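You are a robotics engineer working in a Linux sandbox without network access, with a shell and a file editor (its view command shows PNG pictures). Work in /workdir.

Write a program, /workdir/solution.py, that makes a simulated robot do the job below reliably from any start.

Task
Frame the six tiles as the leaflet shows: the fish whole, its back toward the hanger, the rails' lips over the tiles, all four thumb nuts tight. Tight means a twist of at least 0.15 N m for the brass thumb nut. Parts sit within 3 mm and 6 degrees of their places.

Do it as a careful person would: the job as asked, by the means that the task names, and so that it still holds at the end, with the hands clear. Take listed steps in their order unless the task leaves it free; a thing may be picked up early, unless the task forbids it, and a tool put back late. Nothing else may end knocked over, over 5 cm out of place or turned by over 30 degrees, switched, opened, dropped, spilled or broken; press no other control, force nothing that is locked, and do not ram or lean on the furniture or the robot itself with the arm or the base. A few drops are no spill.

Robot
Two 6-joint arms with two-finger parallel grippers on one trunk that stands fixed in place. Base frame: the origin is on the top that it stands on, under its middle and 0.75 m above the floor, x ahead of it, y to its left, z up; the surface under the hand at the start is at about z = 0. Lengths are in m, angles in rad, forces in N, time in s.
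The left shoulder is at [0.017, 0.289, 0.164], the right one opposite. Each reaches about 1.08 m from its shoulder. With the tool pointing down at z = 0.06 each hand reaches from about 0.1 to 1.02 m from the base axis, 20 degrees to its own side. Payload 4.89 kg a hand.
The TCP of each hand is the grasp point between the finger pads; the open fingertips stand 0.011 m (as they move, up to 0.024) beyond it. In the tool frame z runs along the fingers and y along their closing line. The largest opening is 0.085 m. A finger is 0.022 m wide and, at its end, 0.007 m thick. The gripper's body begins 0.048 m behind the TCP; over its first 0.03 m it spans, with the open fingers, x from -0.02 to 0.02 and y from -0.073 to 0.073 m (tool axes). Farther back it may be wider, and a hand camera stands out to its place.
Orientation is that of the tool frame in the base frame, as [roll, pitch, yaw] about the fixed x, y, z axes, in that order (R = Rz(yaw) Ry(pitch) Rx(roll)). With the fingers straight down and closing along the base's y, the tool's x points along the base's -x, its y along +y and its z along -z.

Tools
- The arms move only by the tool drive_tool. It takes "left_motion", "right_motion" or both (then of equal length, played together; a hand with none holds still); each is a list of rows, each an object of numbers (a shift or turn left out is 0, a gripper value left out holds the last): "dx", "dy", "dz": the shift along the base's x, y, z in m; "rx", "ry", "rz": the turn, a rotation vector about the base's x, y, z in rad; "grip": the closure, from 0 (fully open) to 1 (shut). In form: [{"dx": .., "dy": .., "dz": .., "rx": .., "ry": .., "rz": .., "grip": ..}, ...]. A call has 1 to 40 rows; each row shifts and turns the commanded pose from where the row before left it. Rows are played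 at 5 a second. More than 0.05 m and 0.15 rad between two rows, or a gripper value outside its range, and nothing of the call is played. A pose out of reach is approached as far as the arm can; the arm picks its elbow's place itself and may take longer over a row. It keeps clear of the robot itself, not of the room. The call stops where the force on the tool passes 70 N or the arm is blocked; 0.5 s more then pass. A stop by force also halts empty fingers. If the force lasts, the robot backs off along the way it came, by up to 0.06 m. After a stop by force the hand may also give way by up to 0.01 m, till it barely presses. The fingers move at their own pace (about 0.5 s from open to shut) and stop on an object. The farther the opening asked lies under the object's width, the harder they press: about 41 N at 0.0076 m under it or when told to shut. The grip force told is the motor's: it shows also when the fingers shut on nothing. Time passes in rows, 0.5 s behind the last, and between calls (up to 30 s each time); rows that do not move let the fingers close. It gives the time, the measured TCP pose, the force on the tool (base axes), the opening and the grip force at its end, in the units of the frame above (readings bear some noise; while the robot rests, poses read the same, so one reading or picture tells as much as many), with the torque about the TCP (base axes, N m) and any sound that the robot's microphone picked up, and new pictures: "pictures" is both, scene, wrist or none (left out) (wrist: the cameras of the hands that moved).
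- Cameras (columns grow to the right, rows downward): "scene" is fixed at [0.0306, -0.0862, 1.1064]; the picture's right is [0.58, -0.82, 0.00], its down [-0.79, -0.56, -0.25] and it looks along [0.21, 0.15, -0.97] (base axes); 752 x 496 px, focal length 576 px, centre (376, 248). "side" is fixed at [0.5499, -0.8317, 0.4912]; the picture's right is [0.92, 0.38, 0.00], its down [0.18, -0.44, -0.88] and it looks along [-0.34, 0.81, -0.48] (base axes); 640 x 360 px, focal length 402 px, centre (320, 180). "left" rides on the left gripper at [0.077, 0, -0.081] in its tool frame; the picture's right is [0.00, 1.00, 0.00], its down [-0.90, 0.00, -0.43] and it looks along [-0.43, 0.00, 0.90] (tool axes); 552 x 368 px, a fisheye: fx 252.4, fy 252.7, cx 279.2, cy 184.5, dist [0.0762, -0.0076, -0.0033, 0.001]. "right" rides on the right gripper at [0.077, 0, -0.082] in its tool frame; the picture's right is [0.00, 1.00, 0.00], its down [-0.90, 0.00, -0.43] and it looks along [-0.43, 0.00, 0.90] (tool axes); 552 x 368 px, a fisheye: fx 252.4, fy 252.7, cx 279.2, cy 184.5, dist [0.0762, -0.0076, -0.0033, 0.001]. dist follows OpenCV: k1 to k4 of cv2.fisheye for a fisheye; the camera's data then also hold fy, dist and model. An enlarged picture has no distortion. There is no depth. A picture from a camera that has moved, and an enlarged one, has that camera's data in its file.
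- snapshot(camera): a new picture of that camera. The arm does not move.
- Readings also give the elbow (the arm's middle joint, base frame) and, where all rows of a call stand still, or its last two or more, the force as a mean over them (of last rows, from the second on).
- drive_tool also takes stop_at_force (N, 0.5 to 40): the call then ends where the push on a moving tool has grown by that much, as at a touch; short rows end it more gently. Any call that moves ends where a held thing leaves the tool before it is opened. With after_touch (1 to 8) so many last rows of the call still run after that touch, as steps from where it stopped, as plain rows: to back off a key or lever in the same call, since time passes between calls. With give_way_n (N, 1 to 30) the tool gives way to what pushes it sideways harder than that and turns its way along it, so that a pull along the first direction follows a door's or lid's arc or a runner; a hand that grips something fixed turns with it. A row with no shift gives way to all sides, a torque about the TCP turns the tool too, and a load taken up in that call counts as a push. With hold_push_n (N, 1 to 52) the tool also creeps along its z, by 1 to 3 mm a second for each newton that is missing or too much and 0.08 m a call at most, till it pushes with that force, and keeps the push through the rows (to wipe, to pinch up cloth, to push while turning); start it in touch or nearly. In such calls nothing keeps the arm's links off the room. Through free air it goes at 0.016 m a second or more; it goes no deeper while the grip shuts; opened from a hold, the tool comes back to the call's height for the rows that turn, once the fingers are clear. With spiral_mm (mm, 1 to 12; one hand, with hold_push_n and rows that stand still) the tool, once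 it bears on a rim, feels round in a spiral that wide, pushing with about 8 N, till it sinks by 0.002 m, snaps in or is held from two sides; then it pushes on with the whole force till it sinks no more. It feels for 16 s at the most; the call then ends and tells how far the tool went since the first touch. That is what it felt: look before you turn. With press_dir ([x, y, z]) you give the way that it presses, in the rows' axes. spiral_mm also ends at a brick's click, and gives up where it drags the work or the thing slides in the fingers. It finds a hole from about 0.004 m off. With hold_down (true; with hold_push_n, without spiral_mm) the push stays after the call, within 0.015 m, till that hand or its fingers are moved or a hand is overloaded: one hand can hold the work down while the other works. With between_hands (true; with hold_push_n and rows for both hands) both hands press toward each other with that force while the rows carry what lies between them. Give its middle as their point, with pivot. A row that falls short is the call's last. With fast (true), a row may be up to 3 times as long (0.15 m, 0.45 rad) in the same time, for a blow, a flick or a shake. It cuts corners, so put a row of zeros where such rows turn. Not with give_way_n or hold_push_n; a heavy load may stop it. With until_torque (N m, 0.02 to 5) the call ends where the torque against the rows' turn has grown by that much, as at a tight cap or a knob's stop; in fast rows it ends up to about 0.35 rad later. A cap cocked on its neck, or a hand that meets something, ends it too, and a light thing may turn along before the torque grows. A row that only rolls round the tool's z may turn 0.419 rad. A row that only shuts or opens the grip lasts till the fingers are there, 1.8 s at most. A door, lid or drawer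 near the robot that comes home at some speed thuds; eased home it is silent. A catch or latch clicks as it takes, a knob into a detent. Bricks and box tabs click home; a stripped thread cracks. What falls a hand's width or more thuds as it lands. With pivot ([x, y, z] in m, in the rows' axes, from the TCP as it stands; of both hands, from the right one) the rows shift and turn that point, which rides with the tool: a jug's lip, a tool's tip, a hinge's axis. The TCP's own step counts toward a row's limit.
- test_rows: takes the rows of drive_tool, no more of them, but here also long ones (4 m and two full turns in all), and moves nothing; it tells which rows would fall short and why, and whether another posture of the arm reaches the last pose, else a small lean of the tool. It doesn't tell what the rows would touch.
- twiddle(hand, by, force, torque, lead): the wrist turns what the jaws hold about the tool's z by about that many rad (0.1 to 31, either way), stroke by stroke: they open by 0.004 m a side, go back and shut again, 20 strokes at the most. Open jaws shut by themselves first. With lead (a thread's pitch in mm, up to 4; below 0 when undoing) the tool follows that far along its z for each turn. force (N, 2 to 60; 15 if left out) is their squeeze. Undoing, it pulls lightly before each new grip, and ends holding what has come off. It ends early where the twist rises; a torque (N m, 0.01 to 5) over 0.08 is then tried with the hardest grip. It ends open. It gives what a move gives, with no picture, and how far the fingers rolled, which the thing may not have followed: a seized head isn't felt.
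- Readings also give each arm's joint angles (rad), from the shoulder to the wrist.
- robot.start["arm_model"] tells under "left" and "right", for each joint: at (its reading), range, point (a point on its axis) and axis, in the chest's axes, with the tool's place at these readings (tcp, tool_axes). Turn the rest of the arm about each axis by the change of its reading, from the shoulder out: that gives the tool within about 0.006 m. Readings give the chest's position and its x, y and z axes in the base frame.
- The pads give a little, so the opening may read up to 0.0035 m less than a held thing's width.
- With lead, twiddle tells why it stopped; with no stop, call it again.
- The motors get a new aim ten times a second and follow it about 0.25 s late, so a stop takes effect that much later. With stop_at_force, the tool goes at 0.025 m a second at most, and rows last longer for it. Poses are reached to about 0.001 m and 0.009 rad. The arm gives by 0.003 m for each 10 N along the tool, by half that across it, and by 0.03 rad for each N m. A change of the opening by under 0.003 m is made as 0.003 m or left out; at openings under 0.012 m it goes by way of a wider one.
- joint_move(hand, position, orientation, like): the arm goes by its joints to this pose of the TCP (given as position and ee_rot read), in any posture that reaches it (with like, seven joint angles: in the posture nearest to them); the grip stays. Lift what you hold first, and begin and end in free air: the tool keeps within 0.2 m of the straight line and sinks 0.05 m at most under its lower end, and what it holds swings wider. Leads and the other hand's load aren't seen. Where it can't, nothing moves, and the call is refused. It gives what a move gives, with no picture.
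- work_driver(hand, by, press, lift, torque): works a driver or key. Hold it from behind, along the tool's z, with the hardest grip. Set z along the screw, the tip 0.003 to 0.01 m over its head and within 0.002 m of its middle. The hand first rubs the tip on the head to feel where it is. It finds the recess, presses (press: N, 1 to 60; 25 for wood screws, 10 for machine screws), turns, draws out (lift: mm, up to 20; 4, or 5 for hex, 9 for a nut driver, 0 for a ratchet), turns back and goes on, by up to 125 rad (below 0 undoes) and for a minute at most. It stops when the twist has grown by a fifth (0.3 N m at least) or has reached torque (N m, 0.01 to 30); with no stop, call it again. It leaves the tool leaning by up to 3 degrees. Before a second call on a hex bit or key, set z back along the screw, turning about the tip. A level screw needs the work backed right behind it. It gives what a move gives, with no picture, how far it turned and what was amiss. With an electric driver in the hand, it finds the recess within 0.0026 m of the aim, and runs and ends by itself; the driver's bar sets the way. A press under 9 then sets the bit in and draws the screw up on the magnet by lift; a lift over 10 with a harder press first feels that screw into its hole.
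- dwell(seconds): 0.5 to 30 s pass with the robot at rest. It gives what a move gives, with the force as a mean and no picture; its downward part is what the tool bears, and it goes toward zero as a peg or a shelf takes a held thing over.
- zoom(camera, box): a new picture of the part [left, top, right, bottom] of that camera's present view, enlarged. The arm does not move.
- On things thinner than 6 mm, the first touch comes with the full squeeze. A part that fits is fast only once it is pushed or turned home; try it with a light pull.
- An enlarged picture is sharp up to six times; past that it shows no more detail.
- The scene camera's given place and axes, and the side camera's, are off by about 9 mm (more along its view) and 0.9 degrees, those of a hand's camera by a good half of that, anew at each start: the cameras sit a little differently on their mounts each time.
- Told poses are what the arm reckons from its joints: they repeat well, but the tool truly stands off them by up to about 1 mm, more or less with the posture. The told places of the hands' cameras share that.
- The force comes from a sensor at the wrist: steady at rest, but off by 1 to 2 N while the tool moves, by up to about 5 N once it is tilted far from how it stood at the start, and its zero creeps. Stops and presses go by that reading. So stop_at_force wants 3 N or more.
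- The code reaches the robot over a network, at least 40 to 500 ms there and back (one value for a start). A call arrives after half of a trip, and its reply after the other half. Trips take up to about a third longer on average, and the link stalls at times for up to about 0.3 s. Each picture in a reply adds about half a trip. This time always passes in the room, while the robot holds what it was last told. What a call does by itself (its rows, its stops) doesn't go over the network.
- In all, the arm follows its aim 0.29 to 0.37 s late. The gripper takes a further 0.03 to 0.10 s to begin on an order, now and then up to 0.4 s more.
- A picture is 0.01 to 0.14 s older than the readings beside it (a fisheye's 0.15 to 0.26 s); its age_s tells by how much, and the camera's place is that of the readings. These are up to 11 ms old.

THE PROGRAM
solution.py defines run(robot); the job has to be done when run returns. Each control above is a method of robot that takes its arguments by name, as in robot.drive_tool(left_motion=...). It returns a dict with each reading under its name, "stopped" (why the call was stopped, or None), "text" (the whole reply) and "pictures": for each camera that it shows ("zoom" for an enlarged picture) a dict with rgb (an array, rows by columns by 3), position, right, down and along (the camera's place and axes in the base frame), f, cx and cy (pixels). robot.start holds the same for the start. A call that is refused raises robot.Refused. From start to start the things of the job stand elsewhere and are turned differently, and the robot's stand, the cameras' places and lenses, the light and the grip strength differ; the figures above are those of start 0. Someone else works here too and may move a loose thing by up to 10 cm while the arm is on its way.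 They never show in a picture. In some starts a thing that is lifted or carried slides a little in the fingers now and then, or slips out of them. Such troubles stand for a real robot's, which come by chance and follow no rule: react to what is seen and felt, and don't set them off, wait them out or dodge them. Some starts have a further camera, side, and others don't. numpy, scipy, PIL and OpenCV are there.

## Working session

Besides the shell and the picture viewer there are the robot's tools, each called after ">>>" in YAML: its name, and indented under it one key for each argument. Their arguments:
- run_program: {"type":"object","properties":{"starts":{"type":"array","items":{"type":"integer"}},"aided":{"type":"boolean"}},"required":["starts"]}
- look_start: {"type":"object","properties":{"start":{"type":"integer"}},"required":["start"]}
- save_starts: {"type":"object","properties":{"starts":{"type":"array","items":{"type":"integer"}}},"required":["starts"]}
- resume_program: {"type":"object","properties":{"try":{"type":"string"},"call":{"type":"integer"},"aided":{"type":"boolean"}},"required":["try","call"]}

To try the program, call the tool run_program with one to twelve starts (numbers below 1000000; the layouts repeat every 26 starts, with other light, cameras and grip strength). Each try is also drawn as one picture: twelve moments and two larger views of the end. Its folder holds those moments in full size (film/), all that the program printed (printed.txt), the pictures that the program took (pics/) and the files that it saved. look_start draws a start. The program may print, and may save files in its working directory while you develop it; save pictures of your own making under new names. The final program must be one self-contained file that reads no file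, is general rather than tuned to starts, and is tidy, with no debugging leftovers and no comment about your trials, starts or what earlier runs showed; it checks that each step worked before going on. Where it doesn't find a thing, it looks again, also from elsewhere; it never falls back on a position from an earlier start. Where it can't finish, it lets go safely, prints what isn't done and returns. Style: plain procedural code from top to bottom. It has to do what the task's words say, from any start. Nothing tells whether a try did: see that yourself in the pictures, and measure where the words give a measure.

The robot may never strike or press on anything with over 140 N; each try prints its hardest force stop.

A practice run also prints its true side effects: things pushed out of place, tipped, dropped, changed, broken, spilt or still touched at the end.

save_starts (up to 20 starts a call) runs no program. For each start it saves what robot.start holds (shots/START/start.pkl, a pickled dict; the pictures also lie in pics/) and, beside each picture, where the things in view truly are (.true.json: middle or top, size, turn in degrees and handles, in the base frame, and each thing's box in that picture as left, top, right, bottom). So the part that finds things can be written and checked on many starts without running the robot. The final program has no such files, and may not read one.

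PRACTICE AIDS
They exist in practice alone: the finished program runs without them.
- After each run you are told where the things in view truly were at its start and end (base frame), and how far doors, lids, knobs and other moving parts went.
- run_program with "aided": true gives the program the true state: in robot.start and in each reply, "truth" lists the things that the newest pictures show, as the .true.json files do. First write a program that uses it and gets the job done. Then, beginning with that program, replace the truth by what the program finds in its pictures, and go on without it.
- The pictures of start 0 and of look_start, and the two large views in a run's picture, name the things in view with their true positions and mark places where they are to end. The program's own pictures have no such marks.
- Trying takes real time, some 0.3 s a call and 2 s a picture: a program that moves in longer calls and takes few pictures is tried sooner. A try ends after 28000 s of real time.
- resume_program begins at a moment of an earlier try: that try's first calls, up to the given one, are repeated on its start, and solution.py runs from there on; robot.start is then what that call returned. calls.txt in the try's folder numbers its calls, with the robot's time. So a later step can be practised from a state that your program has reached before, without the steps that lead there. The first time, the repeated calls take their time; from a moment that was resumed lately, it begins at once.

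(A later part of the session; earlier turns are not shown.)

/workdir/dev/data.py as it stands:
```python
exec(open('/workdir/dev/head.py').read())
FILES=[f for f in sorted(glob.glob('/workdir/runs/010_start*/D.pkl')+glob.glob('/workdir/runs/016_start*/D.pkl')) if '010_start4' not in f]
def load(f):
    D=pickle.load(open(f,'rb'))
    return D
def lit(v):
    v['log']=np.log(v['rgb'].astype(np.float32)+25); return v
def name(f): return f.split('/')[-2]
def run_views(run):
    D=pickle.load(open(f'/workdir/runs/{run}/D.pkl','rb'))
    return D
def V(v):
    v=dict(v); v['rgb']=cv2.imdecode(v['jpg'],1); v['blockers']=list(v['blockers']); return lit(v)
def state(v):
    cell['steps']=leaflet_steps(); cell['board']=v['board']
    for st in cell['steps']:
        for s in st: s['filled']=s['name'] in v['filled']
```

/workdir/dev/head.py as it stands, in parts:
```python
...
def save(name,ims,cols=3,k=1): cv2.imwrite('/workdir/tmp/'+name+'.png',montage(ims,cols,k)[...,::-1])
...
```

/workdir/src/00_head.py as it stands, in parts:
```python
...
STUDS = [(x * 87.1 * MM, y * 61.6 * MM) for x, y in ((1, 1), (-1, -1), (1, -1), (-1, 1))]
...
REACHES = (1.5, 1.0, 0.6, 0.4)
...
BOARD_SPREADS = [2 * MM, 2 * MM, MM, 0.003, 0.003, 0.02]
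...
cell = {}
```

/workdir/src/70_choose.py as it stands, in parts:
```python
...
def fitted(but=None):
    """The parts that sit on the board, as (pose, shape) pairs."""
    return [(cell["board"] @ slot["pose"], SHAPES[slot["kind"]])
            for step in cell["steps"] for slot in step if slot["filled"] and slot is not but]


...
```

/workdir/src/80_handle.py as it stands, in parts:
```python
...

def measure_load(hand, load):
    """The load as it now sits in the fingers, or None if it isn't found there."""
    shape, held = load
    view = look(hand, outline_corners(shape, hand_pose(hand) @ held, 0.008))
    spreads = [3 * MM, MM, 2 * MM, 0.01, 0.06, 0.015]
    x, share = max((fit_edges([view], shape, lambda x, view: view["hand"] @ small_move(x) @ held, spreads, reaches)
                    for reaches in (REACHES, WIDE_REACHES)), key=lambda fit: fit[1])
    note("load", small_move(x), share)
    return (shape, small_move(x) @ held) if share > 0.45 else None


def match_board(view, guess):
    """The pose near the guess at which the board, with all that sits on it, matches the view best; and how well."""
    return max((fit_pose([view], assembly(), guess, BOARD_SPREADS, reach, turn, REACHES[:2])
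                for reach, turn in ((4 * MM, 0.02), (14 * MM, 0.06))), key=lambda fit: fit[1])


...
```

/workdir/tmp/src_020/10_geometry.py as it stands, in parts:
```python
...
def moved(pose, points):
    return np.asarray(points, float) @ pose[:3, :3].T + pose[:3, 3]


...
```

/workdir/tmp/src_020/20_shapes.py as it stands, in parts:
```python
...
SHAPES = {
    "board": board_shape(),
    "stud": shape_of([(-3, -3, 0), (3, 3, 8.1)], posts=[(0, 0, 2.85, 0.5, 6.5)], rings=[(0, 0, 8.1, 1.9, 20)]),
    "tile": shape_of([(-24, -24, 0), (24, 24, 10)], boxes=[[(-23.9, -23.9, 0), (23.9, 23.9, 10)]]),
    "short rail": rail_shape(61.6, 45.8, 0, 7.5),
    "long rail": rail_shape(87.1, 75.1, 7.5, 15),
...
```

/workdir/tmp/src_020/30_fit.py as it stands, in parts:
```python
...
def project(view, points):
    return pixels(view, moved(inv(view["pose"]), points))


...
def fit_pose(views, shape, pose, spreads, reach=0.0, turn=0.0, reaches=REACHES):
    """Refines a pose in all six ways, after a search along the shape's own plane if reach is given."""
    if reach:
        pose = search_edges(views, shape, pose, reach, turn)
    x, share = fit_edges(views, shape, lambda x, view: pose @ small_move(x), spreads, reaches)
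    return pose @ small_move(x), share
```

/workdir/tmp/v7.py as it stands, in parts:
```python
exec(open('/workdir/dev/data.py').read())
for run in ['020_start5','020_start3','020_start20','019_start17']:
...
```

>>> run_program:
  starts: [5,7]
  aided: true

```text
start 5: the program ran to its end; ended at 1350 s after 839 calls; force stops 0; side effects: none; picture: runs/022_start5/film.png
truly, at the start (base frame, m): picture backboard middle [0.294, -0.039, 0.019], turned -83.0 degrees; blue picture tile middle [0.445, 0.045, 0.005], turned 172.0 degrees; pink picture tile middle [0.179, 0.125, 0.005], turned -108.0 degrees; yellow picture tile middle [0.094, 0.174, 0.005], turned 36.0 degrees; green picture tile middle [0.381, 0.298, 0.005], turned -49.0 degrees; purple picture tile middle [0.221, 0.256, 0.005], turned -100.0 degrees; orange picture tile middle [0.222, 0.342, 0.005], turned 53.0 degrees; short frame rail middle [0.336, -0.209, 0.008], turned -1.0 degrees; long frame rail middle [0.463, 0.317, 0.008], turned -90.0 degrees; short frame rail middle [0.172, -0.233, 0.008], turned -171.0 degrees; long frame rail middle [0.408, -0.397, 0.008], turned 163.0 degrees; brass thumb nut middle [0.146, -0.086, 0.007], turned 96.0 degrees; brass thumb nut middle [0.191, -0.376, 0.007], turned -119.0 degrees; brass thumb nut middle [0.079, -0.023, 0.007], turned 130.0 degrees; brass thumb nut middle [0.425, -0.305, 0.007], turned 32.0 degrees; tile picture leaflet middle [0.622, -0.094, 0.133], turned -89.0 degrees
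truly, at the end (base frame, m): picture backboard middle [0.294, -0.035, 0.019], turned -84.0 degrees; blue picture tile middle [0.305, 0.018, 0.019], turned -84.0 degrees; pink picture tile middle [0.31, -0.033, 0.019], turned -84.0 degrees; yellow picture tile middle [0.314, -0.084, 0.019], turned -85.0 degrees; green picture tile middle [0.251, 0.012, 0.019], turned -83.0 degrees; purple picture tile middle [0.258, -0.039, 0.019], turned -84.0 degrees; orange picture tile middle [0.264, -0.09, 0.019], turned -84.0 degrees; short frame rail middle [0.293, -0.121, 0.022], turned 6.0 degrees; long frame rail middle [0.343, -0.03, 0.021], turned 96.0 degrees; short frame rail middle [0.274, 0.049, 0.022], turned -174.0 degrees; long frame rail middle [0.223, -0.043, 0.021], turned -84.0 degrees; brass thumb nut middle [0.231, -0.129, 0.036], turned 46.0 degrees; brass thumb nut middle [0.213, 0.044, 0.036], turned -105.0 degrees; brass thumb nut middle [0.336, 0.057, 0.036], turned 130.0 degrees; brass thumb nut middle [0.354, -0.117, 0.036], turned -16.0 degrees; steel spindle middle [0.233, 0.639, 0.041], turned 90.0 degrees
The frame is finished.

start 7: the program ran to its end; ended at 1571 s after 814 calls; force stops 0; side effects: none; picture: runs/022_start7/film.png
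truly, at the start (base frame, m): picture backboard middle [0.189, -0.015, 0.019], turned -149.0 degrees; blue picture tile middle [0.397, 0.032, 0.005], turned -95.0 degrees; pink picture tile middle [0.118, 0.156, 0.005], turned 11.0 degrees; yellow picture tile middle [0.288, 0.26, 0.005], turned -137.0 degrees; green picture tile middle [0.126, 0.257, 0.005], turned 178.0 degrees; purple picture tile middle [0.348, 0.364, 0.005], turned 80.0 degrees; orange picture tile middle [0.049, 0.284, 0.005], turned 75.0 degrees; short frame rail middle [0.442, -0.427, 0.008], turned 99.0 degrees; long frame rail middle [0.357, 0.186, 0.008], turned -91.0 degrees; short frame rail middle [0.221, -0.373, 0.008], turned 14.0 degrees; long frame rail middle [0.383, -0.224, 0.008], turned 93.0 degrees; brass thumb nut middle [-0.01, -0.248, 0.007], turned 62.0 degrees; brass thumb nut middle [0.094, -0.189, 0.007], turned 22.0 degrees; brass thumb nut middle [0.236, -0.218, 0.007], turned -31.0 degrees; brass thumb nut middle [0.138, -0.276, 0.007], turned 119.0 degrees; tile picture leaflet middle [0.556, -0.031, 0.133], turned -93.0 degrees
truly, at the end (base frame, m): picture backboard middle [0.224, -0.02, 0.019], turned -150.0 degrees; blue picture tile middle [0.275, -0.007, 0.019], turned -150.0 degrees; pink picture tile middle [0.231, -0.033, 0.019], turned -150.0 degrees; yellow picture tile middle [0.186, -0.059, 0.019], turned -149.0 degrees; green picture tile middle [0.249, 0.037, 0.019], turned -150.0 degrees; purple picture tile middle [0.205, 0.011, 0.019], turned -149.0 degrees; orange picture tile middle [0.161, -0.015, 0.019], turned -149.0 degrees; short frame rail middle [0.291, 0.032, 0.022], turned 120.0 degrees; long frame rail middle [0.188, 0.041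, 0.021], turned -149.0 degrees; short frame rail middle [0.145, -0.055, 0.022], turned -60.0 degrees; long frame rail middle [0.248, -0.063, 0.021], turned 30.0 degrees; brass thumb nut middle [0.112, -0.002, 0.036], turned 66.0 degrees; brass thumb nut middle [0.325, -0.02, 0.036], turned 14.0 degrees; brass thumb nut middle [0.174, -0.108, 0.036], turned -77.0 degrees; brass thumb nut middle [0.262, 0.087, 0.036], turned 79.0 degrees; small turntable leaflet middle [0.379, 0.86, 0.133], turned -90.0 degrees
The frame is finished.
```

```bash
cd /workdir; grep -v " board \| load \|STATE\|close on\| plan " runs/022_start5/log.txt | cut -c1-120 | head -150
```

```text
  50 calibrated left 8 0.867
  91 calibrated right 9 0.839
 147 confirm tile pink 0.958 [-1.5, 1.6, -0.4, -0.0, -0.0, -0.2]
 167 down -1.26 -1.36 [0.184, -1.006] [2.8, 1.8, 3.0]
 171 slot pink tile [0.9, -0.9, 0.3, -0.0, -0.3, -0.1] 0.69
 174 confirm tile blue 0.927 [-0.2, 0.4, -0.6, 0.0, -0.0, -0.0]
 199 down -1.38 -1.08 [0.92, -0.964] [1.7, 4.8, 3.2]
 203 slot blue tile [0.9, 1.2, -0.4, -0.2, -0.7, -0.0] 0.786
 212 nudge [0.0, 1.0] 1.2 0.0995
 217 slot blue tile [1.3, -0.7, 0.3, -0.2, -1.1, 0.1] 0.804
 232 confirm tile yellow 0.87 [0.8, 0.2, -0.3, 0.0, 0.1, 0.9]
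 252 down -1.25 -1.15 [-1.312, -0.887] [3.1, -4.0, 3.2]
 256 slot yellow tile [-0.8, -0.7, 0.0, -0.0, 0.8, -0.0] 0.652
 262 confirm tile purple 0.973 [0.4, -1.3, -0.3, 0.0, -0.0, 0.2]
 284 down -0.474 -0.674 [0.383, 2.313] [-1.6, 0.4, 3.3]
 288 slot purple tile [0.1, 0.6, -0.9, 1.0, -0.2, -0.3] 0.896
 299 confirm tile green 0.903 [-1.1, 0.4, -0.4, -0.0, -0.0, -1.4]
 322 down 0.0958 0.596 [1.253, 0.126] [-1.2, 7.6, 5.6]
 327 slot green tile [-0.7, -8.7, -2.3, -0.2, -0.2, 0.1] 0.893
 336 nudge [0.0, -1.0] 8.7 1.27
 341 slot green tile [0.2, 2.7, -0.5, 0.0, -0.7, -0.3] 0.556
 358 confirm tile orange 0.955 [-0.2, 1.1, -0.1, -0.0, 0.0, -0.2]
 381 down -1.09 -1.19 [-1.206, 0.251] [2.2, -4.2, 4.0]
 384 slot orange tile [-0.6, -9.4, -0.1, -0.4, -0.0, -0.3] 0.638
 393 nudge [0.0, -1.0] 9.51 0.113
 398 slot orange tile [-1.2, 2.4, 1.0, 0.1, 1.1, 0.2] 0.765
 403 confirm short rail None 0.552 [-2.2, 0.0, -0.3, -0.0, 0.1, -0.7]
 425 down 1.01 [0.5, 0.3, 1.1]
 428 slot short rail at the tail [-0.0, -0.3, 0.2, 0.2, 0.3, -0.4] 0.778
 447 confirm short rail None 0.69 [-0.1, -0.4, 0.1, 0.0, 0.0, -0.3]
 470 on studs [-0.295, 0.14, 21.62, -3.081, 3.0, -0.407]
 478 down -0.141 [0.2, -0.1, 1.9]
 482 slot short rail at the head [0.1, -0.8, -0.5, 0.4, -0.5, -0.1] 0.781
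 488 confirm long rail None 0.683 [-0.8, 0.5, 0.4, -0.0, -0.0, -0.2]
 512 on studs [-0.157, 0.357, 14.231, 1.38, 7.0, 3.593]
 520 on studs [-0.15, -0.358, 15.44, 1.373, -7.0, 3.593]
 525 on studs [-0.488, -0.481, 14.94, 2.788, -4.0, 3.593]
 535 down 3.23 [0.4, 0.0, 1.8]
 546 down 3.74 [-0.6, 0.1, 1.6]
 556 down 3.68 [0.3, 0.9, 1.1]
 569 confirm long rail None 0.693 [0.4, 1.1, 0.5, -0.0, 0.0, 0.1]
 596 down -0.675 [-0.8, -0.1, 1.3]
 600 slot long rail at the back [0.8, -0.0, -0.2, -0.2, -0.2, 0.2] 0.877
 612 confirm long rail None 0.675 [-0.6, -0.1, -0.3, 0.0, -0.1, 0.3]
 631 on studs [0.276, 0.081, 13.72, 1.497, 4.0, -5.593]
 636 on studs [0.272, 0.557, 13.57, -1.161, 2.0, -6.593]
 646 down -0.252 [0.3, 0.6, 1.5]
 650 slot long rail at the belly [-0.2, -0.8, 0.3, -0.0, -0.0, 0.0] 0.801
 654 confirm nut None 0.958 [-0.6, 0.3, 0.1, -0.0, -0.0, 0.0]
 665 stud fit [-0.1, -0.2, -0.0, -0.0, -0.0, -0.0] 1
 670 stud fit [-0.4, -0.4, -0.0, -0.0, -0.0, -0.0] 0.866
 674 touch 0 4 8.25
 678 touch 0 0 6.05
 784 run down 38.8 True [-0.4, -0.4, -5.9, 10.0, 0.0, 0.0]
 785 tighten 0.25 0.075 True [-0.06, -0.08, -0.22]
 789 tighten 0.25 0.112 True [-0.05, -0.02, -0.22]
 792 slot thumb nut 3 [-0.2, 1.2, -1.0, -0.0, -1.0, -0.0] 0.716
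 797 confirm nut None 0.873 [1.2, -0.7, -0.0, -0.0, -0.0, 0.0]
 809 stud fit [-0.0, 0.1, -0.0, -0.0, -0.0, -0.0] 0.903
 812 stud fit [0.1, 0.1, 0.0, -0.0, 0.0, -0.0] 0.805
 816 touch 0 4 8.52
 822 touch 0 0 6.12
 927 run down 38.5 True [0.2, 0.1, -5.7, 55.0, 1.0, -5.185]
 930 tighten 0.25 0.599 False [-0.05, -0.04, 0.21]
 934 tighten 0.25 0.152 True [-0.01, -0.02, -0.19]
 938 tighten 0.25 0.176 True [-0.02, -0.05, -0.19]
 942 slot thumb nut 1 [-0.2, -0.4, -0.4, 0.0, -0.7, 0.0] 0.697
 962 confirm nut None 0.857 [2.1, -2.3, -0.1, 0.0, -0.0, 0.0]
 983 confirm nut None 0.951 [1.1, -0.4, -0.0, 0.0, 0.0, 0.0]
 992 stud fit [0.4, -0.1, -0.0, -0.0, -0.0, 0.0] 1
 998 stud fit [0.4, -0.1, -0.0, 0.0, 0.0, -0.0] 0.987
1003 touch 0 4 8.45
1009 touch 0 0 8.25
1014 touch 1.4 0 8.25
1018 touch -1.4 0 6.15
1115 run down 38 True [-0.3, 0.5, -5.8, 19.0, -1.0, 2.0]
1118 tighten 0.25 0.517 True [-0.02, -0.15, -0.14]
1122 tighten 0.25 0.022 True [-0.06, -0.12, -0.13]
1125 slot thumb nut 2 [0.5, 0.4, -0.4, -0.1, 0.5, -0.0] 0.618
1132 confirm nut None 0.934 [1.8, 0.6, -0.1, -0.0, 0.0, -0.0]
1151 confirm nut None 0.97 [-0.7, -0.2, -0.1, 0.0, 0.0, 0.0]
1161 stud fit [-0.4, -0.3, -0.0, -0.0, -0.0, -0.0] 1
1167 stud fit [1.2, 1.1, 0.0, 0.0, -0.0, -0.0] 0.841
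1177 touch 0 4 8.51
1181 touch 0 0 8.31
1184 touch 1.4 0 8.21
1188 touch -1.4 0 8.41
1193 touch 0 1.4 8.31
1197 touch 0 -1.4 7.61
1199 stud fit [0.2, -0.7, 0.0, -0.0, 0.0, -0.0] 0.97
1208 touch 0 4 8.34
1213 touch 0 0 7.24
1218 touch 1.4 0 8.44
1224 touch -1.4 0 8.34
1230 touch 0 1.4 6.14
1330 run down 37.9 True [0.8, 0.8, -5.5, 20.0, -7.0, -5.185]
1332 tighten 0.25 0.371 True [-0.07, -0.08, -0.24]
1336 tighten 0.25 0.035 True [-0.02, -0.16, -0.14]
1339 slot thumb nut 4 [0.3, 0.2, 0.1, 0.3, 0.2, 0.0] 0.643
```

```bash
cd /workdir; awk '$1>=500 && $1<=647' runs/022_start5/log.txt | grep "load\|studs\|down" | cut -c1-100; grep -v " board \| load \|STATE\|close on\|stud fit" runs/022_start7/log.txt | cut -c1-110 | grep -v "confirm" | sed 's/, -0.0, 0.0\]/]/; s/, -0.0, -0.0\]/]/; s/, 0.0, 0.0\]/]/' | head -120
```

```text
 501 load [1.3, -0.3, -0.4, -0.0, -0.2, 0.1] 0.842
 507 load [1.0, -0.3, -0.2, -0.0, -0.7, -0.0] 0.784
 512 on studs [-0.157, 0.357, 14.231, 1.38, 7.0, 3.593]
 514 load [0.7, -0.3, -0.1, -0.0, -1.1, -0.0] 0.849
 520 on studs [-0.15, -0.358, 15.44, 1.373, -7.0, 3.593]
 522 load [1.3, -0.3, -0.2, -0.0, -0.0, 0.1] 0.89
 525 on studs [-0.488, -0.481, 14.94, 2.788, -4.0, 3.593]
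 527 load [1.4, -0.3, -0.1, -0.0, 0.1, 0.0] 0.882
 535 down 3.23 [0.4, 0.0, 1.8]
 537 load [2.0, -0.4, 0.5, -0.0, 1.9, -0.0] 0.814
 546 down 3.74 [-0.6, 0.1, 1.6]
 548 load [1.7, -0.3, 0.5, -0.0, 1.4, -0.0] 0.774
 556 down 3.68 [0.3, 0.9, 1.1]
 585 load [1.2, -0.3, -0.8, -0.0, -0.1, 0.2] 0.789
 590 load [1.1, -0.3, -0.5, -0.0, -0.4, 0.1] 0.848
 596 down -0.675 [-0.8, -0.1, 1.3]
 623 load [1.6, 0.0, -0.3, 0.0, 1.0, 0.3] 0.926
 627 load [1.1, -0.0, -0.2, -0.0, 0.4, 0.1] 0.925
 631 on studs [0.276, 0.081, 13.72, 1.497, 4.0, -5.593]
 633 load [1.2, -0.0, -0.1, -0.0, 0.4, 0.1] 0.871
 636 on studs [0.272, 0.557, 13.57, -1.161, 2.0, -6.593]
 639 load [1.3, -0.0, -0.3, -0.0, 0.6, 0.1] 0.881
 646 down -0.252 [0.3, 0.6, 1.5]
  59 calibrated left 9 0.891
 108 calibrated right 9 0.908
 183 towed [-34.8, 23.5, 0.0, 0.0, 0.0, 0.5]
 183 plan pink tile left [0.119, 0.155, 0.026, 0.209] [0.24, -0.032, 0.04, -2.595, -0.0, 0.0] 1 0
 218 down -1.53 -1.53 [0.034, -0.887] [1.3, -1.9, 2.9]
 223 slot pink tile [0.6, 2.3, -0.3, 0.2, 0.3, -0.3] 0.738
 231 nudge [0.0, 1.0] 2.39 0.803
 237 slot pink tile [0.1, -0.8, 0.2, 0.1, 0.4, -0.2] 0.646
 237 plan blue tile left [0.396, 0.03, 0.026, -1.664] [0.284, -0.004, 0.04, -2.595, -0.0, 0.0] 1 0
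 247 plan blue tile left [0.397, 0.031, 0.026, 1.478] [0.284, -0.004, 0.04, 0.547, -0.0, 0.0] 1 0
 279 down -0.73 -0.63 [0.942, -0.518] [4.2, -0.3, 3.5]
 284 slot blue tile [0.6, 0.8, -0.2, 0.1, -0.6, 0.1] 0.946
 284 plan yellow tile left [0.288, 0.258, 0.026, 0.746] [0.194, -0.059, 0.04, 0.543, -0.0, 0.0] 1 0
 314 down -0.559 -0.559 [-2.06, -1.533] [-0.8, -3.6, 3.0]
 318 slot yellow tile [1.5, -0.8, 1.0, 0.2, -0.2, 0.0] 0.665
 326 nudge [1.0, 0.0] 1.47 0.395
 332 slot yellow tile [1.3, -0.8, 0.8, 0.0, -0.2, 0.1] 0.628
 340 nudge [1.0, 0.0] 1.3 0.116
 345 slot yellow tile [0.9, -0.8, 0.7, 0.0, -0.3, -0.0] 0.646
 345 plan purple tile left [0.348, 0.363, 0.026, 2.974] [0.21, 0.015, 0.04, -1.027, -0.0, 0.0] 1 0
 385 down -0.598 -0.798 [-0.631, 2.099] [-1.5, 0.6, 3.8]
 390 slot purple tile [-1.0, 0.7, 0.1, 0.6, -0.4, -0.4] 0.721
 390 plan green tile right [0.128, 0.255, 0.026, -0.028] [0.251, 0.048, 0.04, 0.544, -0.0, 0.0] 1 0
 441 down -0.386 -0.586 [0.928, -0.351] [2.3, 0.0, 3.9]
 445 slot green tile [0.0, -9.2, -0.5, -0.2, -0.8, -0.2] 0.706
 452 nudge [0.0, -1.0] 9.3 0.417
 458 slot green tile [0.4, 0.8, 0.1, -0.0, -0.9, -0.2] 0.898
 458 plan detour left [0.045, 0.272, 0.025, 1.3, -0.524, 0.0] [0.137, 0.259, 0.025, 1.3, -0.524, 0.0] 1 None
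 487 plan orange tile right [0.139, 0.27, 0.026, 1.303] [0.163, -0.005, 0.04, 3.679, -0.0, 0.0] 1 0
 526 down -0.972 -1.07 [-1.222, 0.315] [-2.8, -1.1, 6.1]
 530 slot orange tile [-0.8, -8.1, -0.1, -0.5, 0.6, -0.4] 0.851
 539 nudge [0.0, -1.0] 8.25 0.88
 545 slot orange tile [-0.3, 0.6, -0.4, -0.3, 0.7, 0.0] 0.873
 545 plan short rail at the head right [0.442, -0.427, 0.033, 1.718] [0.299, 0.036, 0.047, 2.109, -
 574 down 0.512 [-2.0, -2.6, 8.2]
 579 slot short rail at the head [-0.5, 0.4, 0.9, 0.9, 0.9, 0.0] 0.817
 579 plan detour right [0.231, -0.371, 0.028, 0.247, 0.524, 0.0] [0.27, -0.295, 0.028, 0.247, 0.524, 0.0] 1 No
 602 plan short rail at the tail left [0.259, -0.298, 0.033, 0.245] [0.154, -0.051, 0.047, -1.033, 
 651 down 1.33 [1.0, -0.4, 1.4]
 655 slot short rail at the tail [-0.3, -0.6, 0.9, -0.2, 0.0, -0.3] 0.788
 655 plan long rail at the belly left [0.357, 0.184, 0.033, -1.583] [0.194, 0.041, 0.047, -2.599, -
 685 down 0.444 [0.5, -0.4, 1.0]
 690 slot long rail at the belly [0.7, -0.5, 0.4, -0.1, 0.5, 0.0] 0.877
 690 plan long rail at the back left [0.383, -0.226, 0.033, -1.522] [0.255, -0.06, 0.047, -2.602, -
 718 on studs [0.528, -0.899, 15.629, -2.906, 0.0, 1.593]
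 726 on studs [0.629, -0.071, 15.655, -3.468, -2.0, 1.593]
 734 on studs [-0.248, 0.19, 15.405, -4.747, -4.0, 1.593]
 742 on studs [-0.011, 0.062, 15.632, 0.608, -4.0, 1.593]
 750 on studs [0.074, -0.184, 14.559, -1.863, -4.0, 1.593]
 760 on studs [0.581, -0.38, 15.519, -3.827, -5.0, 1.593]
 771 plan long rail at the back left [0.383, -0.228, 0.033, 1.623] [0.256, -0.06, 0.047, 0.539, -0.
 799 on studs [0.663, 0.021, 15.398, -6.238, -0.0, -1.593]
 809 down 0.607 [0.1, -1.3, 1.7]
 813 slot long rail at the back [-0.7, -0.1, 0.2, -0.1, 0.2, -0.2] 0.841
 813 plan thumb nut 1 left [0.237, -0.218, 0.029, 0.698] [0.182, -0.107, 0.058, 0.538, -0.0, 0.0] 1
 845 touch 0 4 7.81
 849 touch 0 0 7.81
 854 touch 1.4 0 5.71
 964 run down 38.4 True [0.6, 0.4, -5.3, 16.0]
 965 tighten 0.25 0.084 True [0.16, 0.09, -0.21]
 970 tighten 0.25 0.109 True [0.12, -0.04, -0.24]
 974 slot thumb nut 1 [-0.1, -0.2, 0.2, 0.0, -0.3, -0.0] 0.705
 974 plan thumb nut 4 left [0.095, -0.188, 0.029, 0.349] [0.33, -0.023, 0.058, 0.522, -0.0, 0.0] 1 
1002 touch 0 4 7.63
1006 touch 0 0 5.93
1117 run down 38.3 True [-0.4, 0.2, -6.5, 5.0, -3.0, -3.0]
1118 tighten 0.25 0.034 True [0.18, 0.02, -0.29]
1122 tighten 0.25 0.048 True [0.23, 0.03, -0.3]
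1126 slot thumb nut 4 [0.1, -0.4, -0.1, -0.0, -0.3, -0.0] 0.624
1126 plan thumb nut 2 left [0.138, -0.275, 0.029, -0.0] [0.266, 0.085, 0.058, 0.168, -0.0, 0.0] 1 2
1161 touch 0 4 7.7
1165 touch 0 0 5.4
1274 run down 38.7 True [-0.3, 0.3, -5.8, 3.0, -10.0, 2.0]
1276 tighten 0.25 0.105 True [0.16, 0.11, -0.31]
1280 tighten 0.25 0.133 True [0.19, 0.11, -0.27]
1284 slot thumb nut 2 [-0.3, 0.2, -0.3, -0.1, 0.2, 0.0] 0.614
1284 plan thumb nut 3 left [-0.009, -0.248, 0.029, -0.0] [0.113, -0.003, 0.058, 0.183, -0.0, 0.0] 0
1316 touch 0 4 8.05
1320 touch 0 0 5.75
1549 run down 37.7 True [-0.3, 0.9, -6.8, 11.0, -0.0, 2.0]
1551 tighten 0.25 0.328 True [0.18, 0.01, -0.26]
1555 tighten 0.25 0.019 True [0.18, 0.07, -0.15]
1560 slot thumb nut 3 [-0.5, 0.0, 0.0, 0.2] 0.624
```

```bash
cd /workdir; cat > tmp/v9.py <<'E'
exec(open('/workdir/dev/data.py').read())
ims=[]
for run,t0,t1 in (('022_start7',712,745),('022_start7',793,806),('022_start5',505,530),('022_start5',588,592),('022_start5',465,476)):
    D=run_views(run)
    for i,v in enumerate(D):
        if t0<v['t']<t1 and v['by'][0]=='measure_load':
            a=V(v); b=V(D[i+1]); state(D[i+1]); H,(LP,shape)=a['hand'],b['blockers'][1]
            pose,sh=match_board(b,cell['board']); bare=dict(b,blockers=b['blockers']+fitted()); fine,_=fit_pose([bare],SHAPES['board'],pose,BOARD_SPREADS,reaches=REACHES[1:])
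            holes=[moved(LP,r[:3]) for r in shape['rings']]; holes.sort(key=lambda h:moved(inv(H),h)[0])
            studs=[moved(fine,[x,y,.0371]) for x,y in STUDS]
            near=[min(studs,key=lambda s:np.linalg.norm(s-h)) for h in holes]
            print(run,round(v['t']),[((moved(inv(H),s)-moved(inv(H),h))*1000).round(1).tolist() for s,h in zip(near,holes)])
            k=6; im=cv2.resize(a['rgb'],None,fx=k,fy=k,interpolation=cv2.INTER_CUBIC)
            ang=np.arange(24)*np.pi/12; C=np.stack([np.cos(ang),np.sin(ang),0*ang],1)
            for P,col in ((holes[0]+C*.0036,(255,0,0)),(near[0]+C*.0019,(0,255,0))):
                for u in project(a,P): cv2.circle(im,tuple(np.round((u+.5)*k-.5).astype(int).tolist()),1,col,-1)
            u=np.round((project(a,holes[0])+.5)*k).astype(int); im=im[max(u[1]-125,0):u[1]+125,u[0]-125:u[0]+125].copy(); cv2.putText(im,str(round(v['t'])),(3,15),0,.5,(255,255,255)); ims.append(im)
save('a',ims,5)
E
OMP_NUM_THREADS=1 python3 tmp/v9.py
```

```text
022_start7 713 [[-3.6, -1.9, -17.0], [-3.6, -1.1, -17.6]]
022_start7 721 [[-1.8, -3.2, -16.7], [-1.8, -2.1, -16.4]]
022_start7 729 [[-1.1, -1.5, -17.4], [-1.1, -0.5, -16.6]]
022_start7 736 [[-1.7, -2.9, -17.9], [-1.7, -1.3, -16.7]]
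022_start7 745 [[-2.8, -1.2, -17.6], [-2.8, -2.2, -14.4]]
022_start7 794 [[0.3, 0.3, -16.9], [0.3, 1.2, -16.9]]
022_start7 802 [[0.3, -0.8, -17.4], [0.3, 0.2, -15.6]]
022_start5 507 [[2.0, 1.1, -16.1], [2.0, 1.0, -18.0]]
022_start5 514 [[2.0, -0.1, -16.5], [2.0, -0.5, -19.4]]
022_start5 522 [[2.5, -0.1, -16.9], [2.5, -0.7, -18.5]]
022_start5 527 [[2.3, -0.4, -17.0], [2.3, -0.8, -18.1]]
022_start5 590 [[1.8, -1.3, -18.2], [1.8, -1.4, -18.9]]
022_start5 472 [[0.6, -0.0, -14.8], [0.6, -0.0, -13.1]]
```

View /workdir/tmp/a.png

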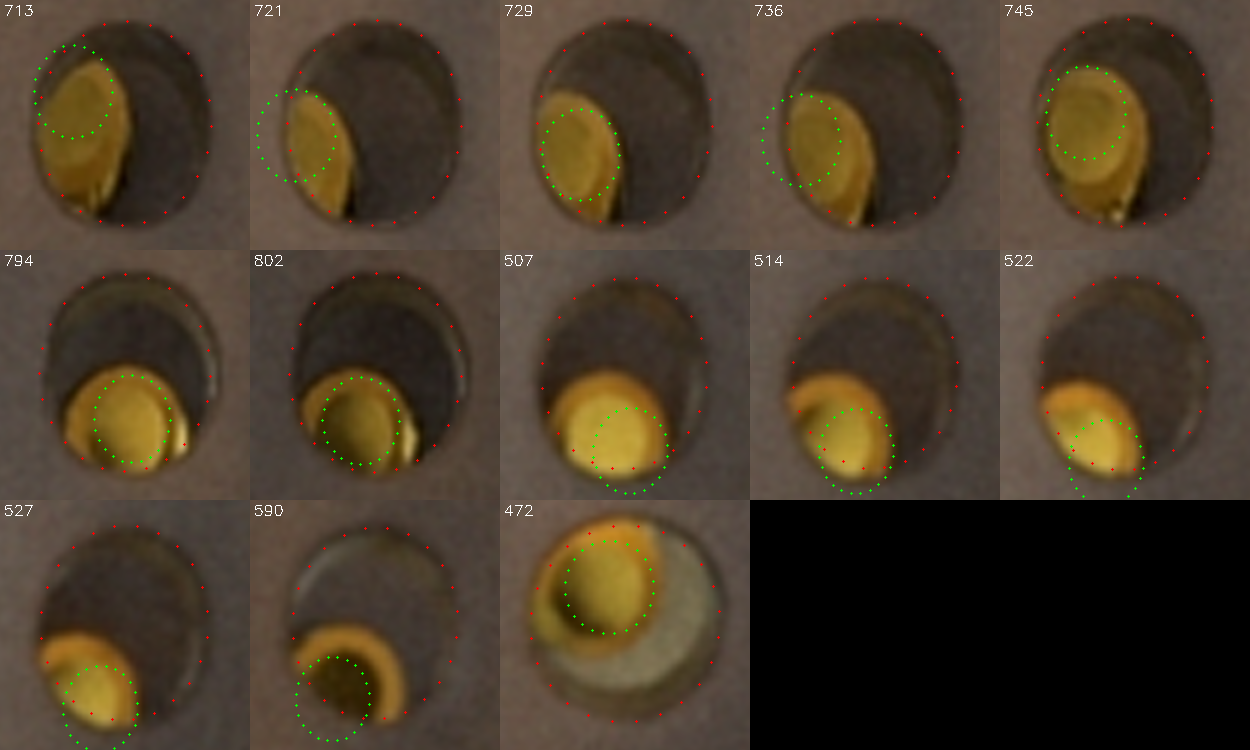

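```bash
cd /workdir; wc -l src/*.py dev/*; cat src/00_head.py src/10_geometry.py src/20_shapes.py
```

```text
    94 src/00_head.py
    40 src/10_geometry.py
    69 src/20_shapes.py
   209 src/30_fit.py
   194 src/35_find.py
   151 src/40_motion.py
   253 src/50_plan.py
   113 src/55_calibrate.py
    86 src/60_survey.py
   172 src/70_choose.py
   320 src/80_handle.py
    74 src/90_job.py
    35 dev/base.py
     8 dev/build.sh
    44 dev/collect.py
    17 dev/data.py
    39 dev/dims.py
    36 dev/feas.py
    26 dev/head.py
     8 dev/log.py
    46 dev/rec.py
    19 dev/resume.sh
    10 dev/tile.py
    10 dev/truth.py
  2073 total
"""Frames six picture tiles on their backboard: tiles, short rails, long rails, then the thumb nuts."""

from functools import cache
from itertools import islice, product

import cv2
import numpy as np
from numpy.linalg import inv
from scipy import fft
from scipy.ndimage import gaussian_filter1d
from scipy.optimize import least_squares
from scipy.spatial.distance import cdist
from scipy.spatial.transform import Rotation

MM = 0.001
HANDS = ("left", "right")
STUDS = [(x * 87.1 * MM, y * 61.6 * MM) for x, y in ((1, 1), (-1, -1), (1, -1), (-1, 1))]
BOARD_TOP = 14 * MM
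FRAME_TOP = 29 * MM
PIXEL_CENTRE = 0.5
FISHEYE_RIM = 1.1
EDGE_NOISE = 0.5
REACHES = (1.5, 1.0, 0.6, 0.4)
WIDE_REACHES = (4.0, 2.5) + REACHES
SCENE_ERROR = 0.03
DRAWN_BACK = 0.38
FULL_GAP = 85.2 * MM
AIM_STEP = np.repeat([MM, np.radians(0.5)], 3)
SPOT_SCALE = np.repeat([1, 0.2], 3)
TOOL_TO_HAND = np.diag([-1.0, 1.0, -1.0])

ARM_BASE = {"left": np.array([0.06, 0.42]), "right": np.array([0.06, -0.42])}
INWARD = {"left": -1, "right": 1}
HAND_LENGTH = 0.242
WRIST_ASIDE = 0.134
WRIST_RANGE = 2.9
ARMS_APART = 0.025
AMPLE = 0.025
POLE = np.array([(0, 0, z, 0.053) for z in (0.0, 0.02, 0.04)] + [(0, 0, 0.075, 0.037)]
                + [(x, y, 0.0975, 0.015) for x in np.arange(-0.056, 0.065, 0.015) for y in (-0.015, 0, 0.015)]
                + [(0.015 - 0.24 * z, 0, z, 0.025) for z in np.arange(0.11, 0.8, 0.025)])
LEAFLET = (0.42, 0.145, 0.265)
WALL_BEHIND_LEAFLET = 0.19
OUTSKIRTS = [np.sort(np.array([(x, side * y, -1), (2, side * 2, z)]), axis=0)
             for x, y, z in ((0.5, 0.42, 0.08), (-0.2, 0.59, 0.1), (0.2, 0.6, 0.28)) for side in (-1, 1)]
TRAVEL_HEIGHTS = (0.085, 0.105, 0.125, 0.15)
PARKING_HEIGHT = 0.33
TILE_PITCH = 51 * MM
TILE_PLACES = {"pink": (0, 1), "blue": (-1, 1), "yellow": (1, 1), "purple": (0, -1), "green": (-1, -1), "orange": (1, -1)}

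# For each kind: the grip's offset across the part, the width gripped, the fingertips' height and the hand's turns.
GRIPS = {"tile": (0, 48 * MM, 4.5 * MM, 4), "short rail": (2.1 * MM, 25.8 * MM, 10 * MM, 2),
         "long rail": (2.1 * MM, 25.8 * MM, 10 * MM, 2), "nut": (0, 24 * MM, 5 * MM, 18)}
HOVER = {"tile": 13 * MM, "short rail": 30 * MM, "long rail": 26 * MM, "nut": 23 * MM}
DITHERS = np.array([(0, 0), (1, 0), (-1, 0), (0, 1), (0, -1)]) * MM
SHUT_FINGERS = np.array([11, 9.8]) * MM
THREAD_PITCH = 1 * MM
LONGEST_RUN = 50
TORQUES = (0.25, 0.25, 0.25, 0.22, 0.22, 0.19, 0.19)
BOARD_SPREADS = [2 * MM, 2 * MM, MM, 0.003, 0.003, 0.02]
HANDIEST_PLACE = (0.3, 0)
TOW = 42 * MM
STAND_OFF = 9 * MM
OFF_THE_RIBS = 1.5 * MM
RIB_PLAY = 0.8 * MM
GRIP_PLAY = 10 * MM
LEANS = np.radians([0, 15, -15, 30, -30, 43, -43])
STEEPEST_GRIP = 0.6
STROKES = np.radians([140, 100, 70, 45])

# The leaflet's picture, in mm from its middle with the tiles pushed together, and its colours.
FISH_BACK = [(-62.7, 0), (-60, 5), (-56, 9.2), (-50, 13.5), (-43, 17), (-34, 20.2), (-24, 22.8), (-11, 23), (-2, 21.2),
             (15.2, 15.5), (32, 6.5), (41, 0)]
FISH_FINS = [[(-11.5, 23), (15.3, 39.2), (15.3, 10)], [(-7.3, -23), (10.7, -38.3), (12, -10)],
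             [(35.5, 0), (64.5, 29.2), (57.3, 0), (64.5, -29.2)]]
FISH_SPOTS = [(-17.1, 11.8), (-3.2, 6.5), (10.8, 7.5), (27.5, 2.6), (-18.5, -5.7), (-6.1, -12.9), (7.6, -5.7), (20, -4.5)]
FISH_EYE = (-46, 6.3)
PAINTS = {"blue": (62, 108, 165), "pink": (212, 130, 152), "yellow": (205, 175, 52), "green": (78, 135, 66),
          "purple": (128, 90, 165), "orange": (212, 115, 46), "white": (220, 216, 198), "line": (55, 54, 50),
          "spot": (165, 110, 82)}
BENCH = np.array([(-0.07, -0.58), (0.62, 0.58)])
GRAIN = 2 * MM
STEEPEST_SLANT = np.radians(52)

# For each kind: how well its outline has to match, and how like it the thing has to look.
CERTAINTY = {"tile": (0.55, 0.7), "long rail": (0.62, 0.35), "short rail": (0.62, 0.35), "nut": (0.7, 0.65)}
KIT = {"tile": 6, "long rail": 2, "short rail": 2, "nut": 4}

# Where the left hand stands to look over its half of the bench, as x, y and yaw; the right hand mirrors it.
LOOKOUTS = [(0.37, 0.11, 0), (0.38, 0.36, 0), (0.3, 0.38, np.pi), (0.13, 0.2, np.pi / 2), (0.19, 0.08, np.pi),
            (0.24, 0.24, 0), (0.45, 0.33, np.pi / 2), (0.22, 0.46, np.pi), (0.1, 0.14, -np.pi / 2)]
LOOKOUT_HEIGHT = 0.22

cell = {}

# ---------------------------------------------------------------- poses

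def pose_at(x=0.0, y=0.0, z=0.0, yaw=0.0):
    c, s = np.cos(yaw), np.sin(yaw)
    return np.array([[c, -s, 0, x], [s, c, 0, y], [0, 0, 1, z], [0, 0, 0, 1.0]])


def small_move(step):
    """The pose for a shift (three numbers) and a rotation vector (three more)."""
    pose = np.eye(4)
    pose[:3, :3] = cv2.Rodrigues(np.array(step[3:6], float))[0]
    pose[:3, 3] = step[:3]
    return pose


def moved(pose, points):
    return np.asarray(points, float) @ pose[:3, :3].T + pose[:3, 3]


def yaw_of(pose):
    return float(np.arctan2(pose[1, 0], pose[0, 0]))


def wrapped(angle):
    return (angle + np.pi) % (2 * np.pi) - np.pi


def levelled(pose, z):
    return pose_at(pose[0, 3], pose[1, 3], z, yaw_of(pose))


def apart(a, b):
    return float(np.linalg.norm(a[:2, 3] - b[:2, 3]))


def from_box(points, box):
    """How far points lie outside a box, given by its low and high corner; below 0 inside it."""
    beyond = np.maximum(box[0] - points, points - box[1])
    return np.linalg.norm(np.maximum(beyond, 0), axis=-1) + np.minimum(beyond.max(axis=-1), 0)

# ---------------------------------------------------------------- shapes
# A shape has its origin under its middle. Lines, ribs and rings are its edges, boxes and posts hide what lies
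# behind them, and its bulk is what the fingers keep off.

def shape_of(outline, boxes=(), posts=(), rings=(), lines=(), ribs=(), bulk=None):
    """A shape from measures in mm. The edges of its boxes count among its lines, but for the seams between them."""
    lines = [np.array(line, float) for line in lines]
    for low, high in boxes:
        corners = [np.where(pick, high, low) for pick in np.ndindex(2, 2, 2)]
        edges = [np.array([corners[i], corners[i | bit]]) for i in range(8) for bit in (1, 2, 4) if not i & bit]
        lines += [edge for edge in edges if sum(from_box(edge.mean(axis=0), box) < 0.01 for box in boxes) == 1]
    return {"outline": np.array(outline) * MM, "boxes": [np.array(box) * MM for box in boxes],
            "posts": [np.array(post) * MM for post in posts], "lines": [line * MM for line in lines],
            "rings": [(*np.array(ring[:4]) * MM, ring[4]) for ring in rings],
            "ribs": [np.array(rib) * MM for rib in ribs], "bulk": np.array(bulk or [outline]) * MM}


def rail_shape(hole, lip, lap_bottom, lap_top):
    """A rail along x, its lip toward +y, with a half lap and a hole at either end."""
    end, body = hole + 10.8, hole - 11.4
    return shape_of([(-end, -11, 0), (end, 15, 15)],
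                    boxes=[[(-body, -10.8, 0), (body, 10.8, 15)], [(-lip, 10.8, 11), (lip, 15, 15)],
                           [(body, -10.8, lap_bottom), (end, 10.8, lap_top)],
                           [(-end, -10.8, lap_bottom), (-body, 10.8, lap_top)]],
                    rings=[(side * hole, 0, lap_top, 3.6, 24) for side in (-1, 1)])


def board_shape():
    corners = [(97.8, 72.4, 14), (-97.8, 72.4, 14), (-97.8, -72.4, 14), (97.8, -72.4, 14)]
    studs = [(x / MM, y / MM) for x, y in STUDS]
    return shape_of([(-98, -72.5, 0), (98, 72.5, 37)],
                    lines=[(corners[i - 1], corners[i]) for i in range(4)],
                    ribs=[[(-70, 0, 16.2), (70, 0, 16.2)]] + [[(x, -45, 16.2), (x, 45, 16.2)] for x in (-25.5, 25.5)],
                    posts=[(x, y, 2.85, 14, 35.5) for x, y in studs],
                    rings=[(x, y, 37.1, 1.9, 10) for x, y in studs],
                    bulk=[[(-98, -72.5, 0), (98, 72.5, 14)], [(-15, 72.5, 0), (15, 94.5, 10)]]
                    + [[(x - 3, y - 3, 0), (x + 3, y + 3, 37)] for x, y in studs])


def fingertip_drop(gap):
    """How far the fingertips stand under the TCP at this opening."""
    return float(np.interp(gap / MM, [0, 24.5, 34.3, 48.5, 64.3, 85], [23.8, 23.6, 22.8, 21.1, 17.8, 11])) * MM


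def gripper_shape(gap):
    """What of a gripper may hide things, in the hand's frame: z up, y along the closing line, the camera at -x."""
    half, tip = gap / MM / 2, -fingertip_drop(gap) / MM
    finger = [[(-11.7, half - 0.7, tip - 0.7), (11.7, half + 8.5, tip + 38)],
              [(-10, half, tip + 12), (10, half + 17, tip + 38)],
              [(-20, 7, tip + 36), (20, half + 45, 60)]]
    other = [[(low[0], -high[1], low[2]), (high[0], -low[1], high[2])] for low, high in finger]
    return shape_of([(-20, -73, tip), (20, 73, 140)], boxes=finger + other + [[(-30, -45, 46), (30, 45, 140)]])


def outline_corners(shape, pose, margin=0.0):
    low, high = shape["outline"] + [[-margin, -margin, 0], [margin, margin, 0]]
    return moved(pose, [np.where(pick, high, low) for pick in np.ndindex(2, 2, 2)])


SHAPES = {
    "board": board_shape(),
    "stud": shape_of([(-3, -3, 0), (3, 3, 8.1)], posts=[(0, 0, 2.85, 0.5, 6.5)], rings=[(0, 0, 8.1, 1.9, 20)]),
    "tile": shape_of([(-24, -24, 0), (24, 24, 10)], boxes=[[(-23.9, -23.9, 0), (23.9, 23.9, 10)]]),
    "short rail": rail_shape(61.6, 45.8, 0, 7.5),
    "long rail": rail_shape(87.1, 75.1, 7.5, 15),
    "nut": shape_of([(-12, -12, 0), (12, 12, 14)], posts=[(0, 0, 11.9, 6, 13.5)],
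                    rings=[(0, 0, 14, 3.28, 28), (0, 0, 14, 11.3, 44), (0, 0, 6, 11.9, 44)]),
}
```

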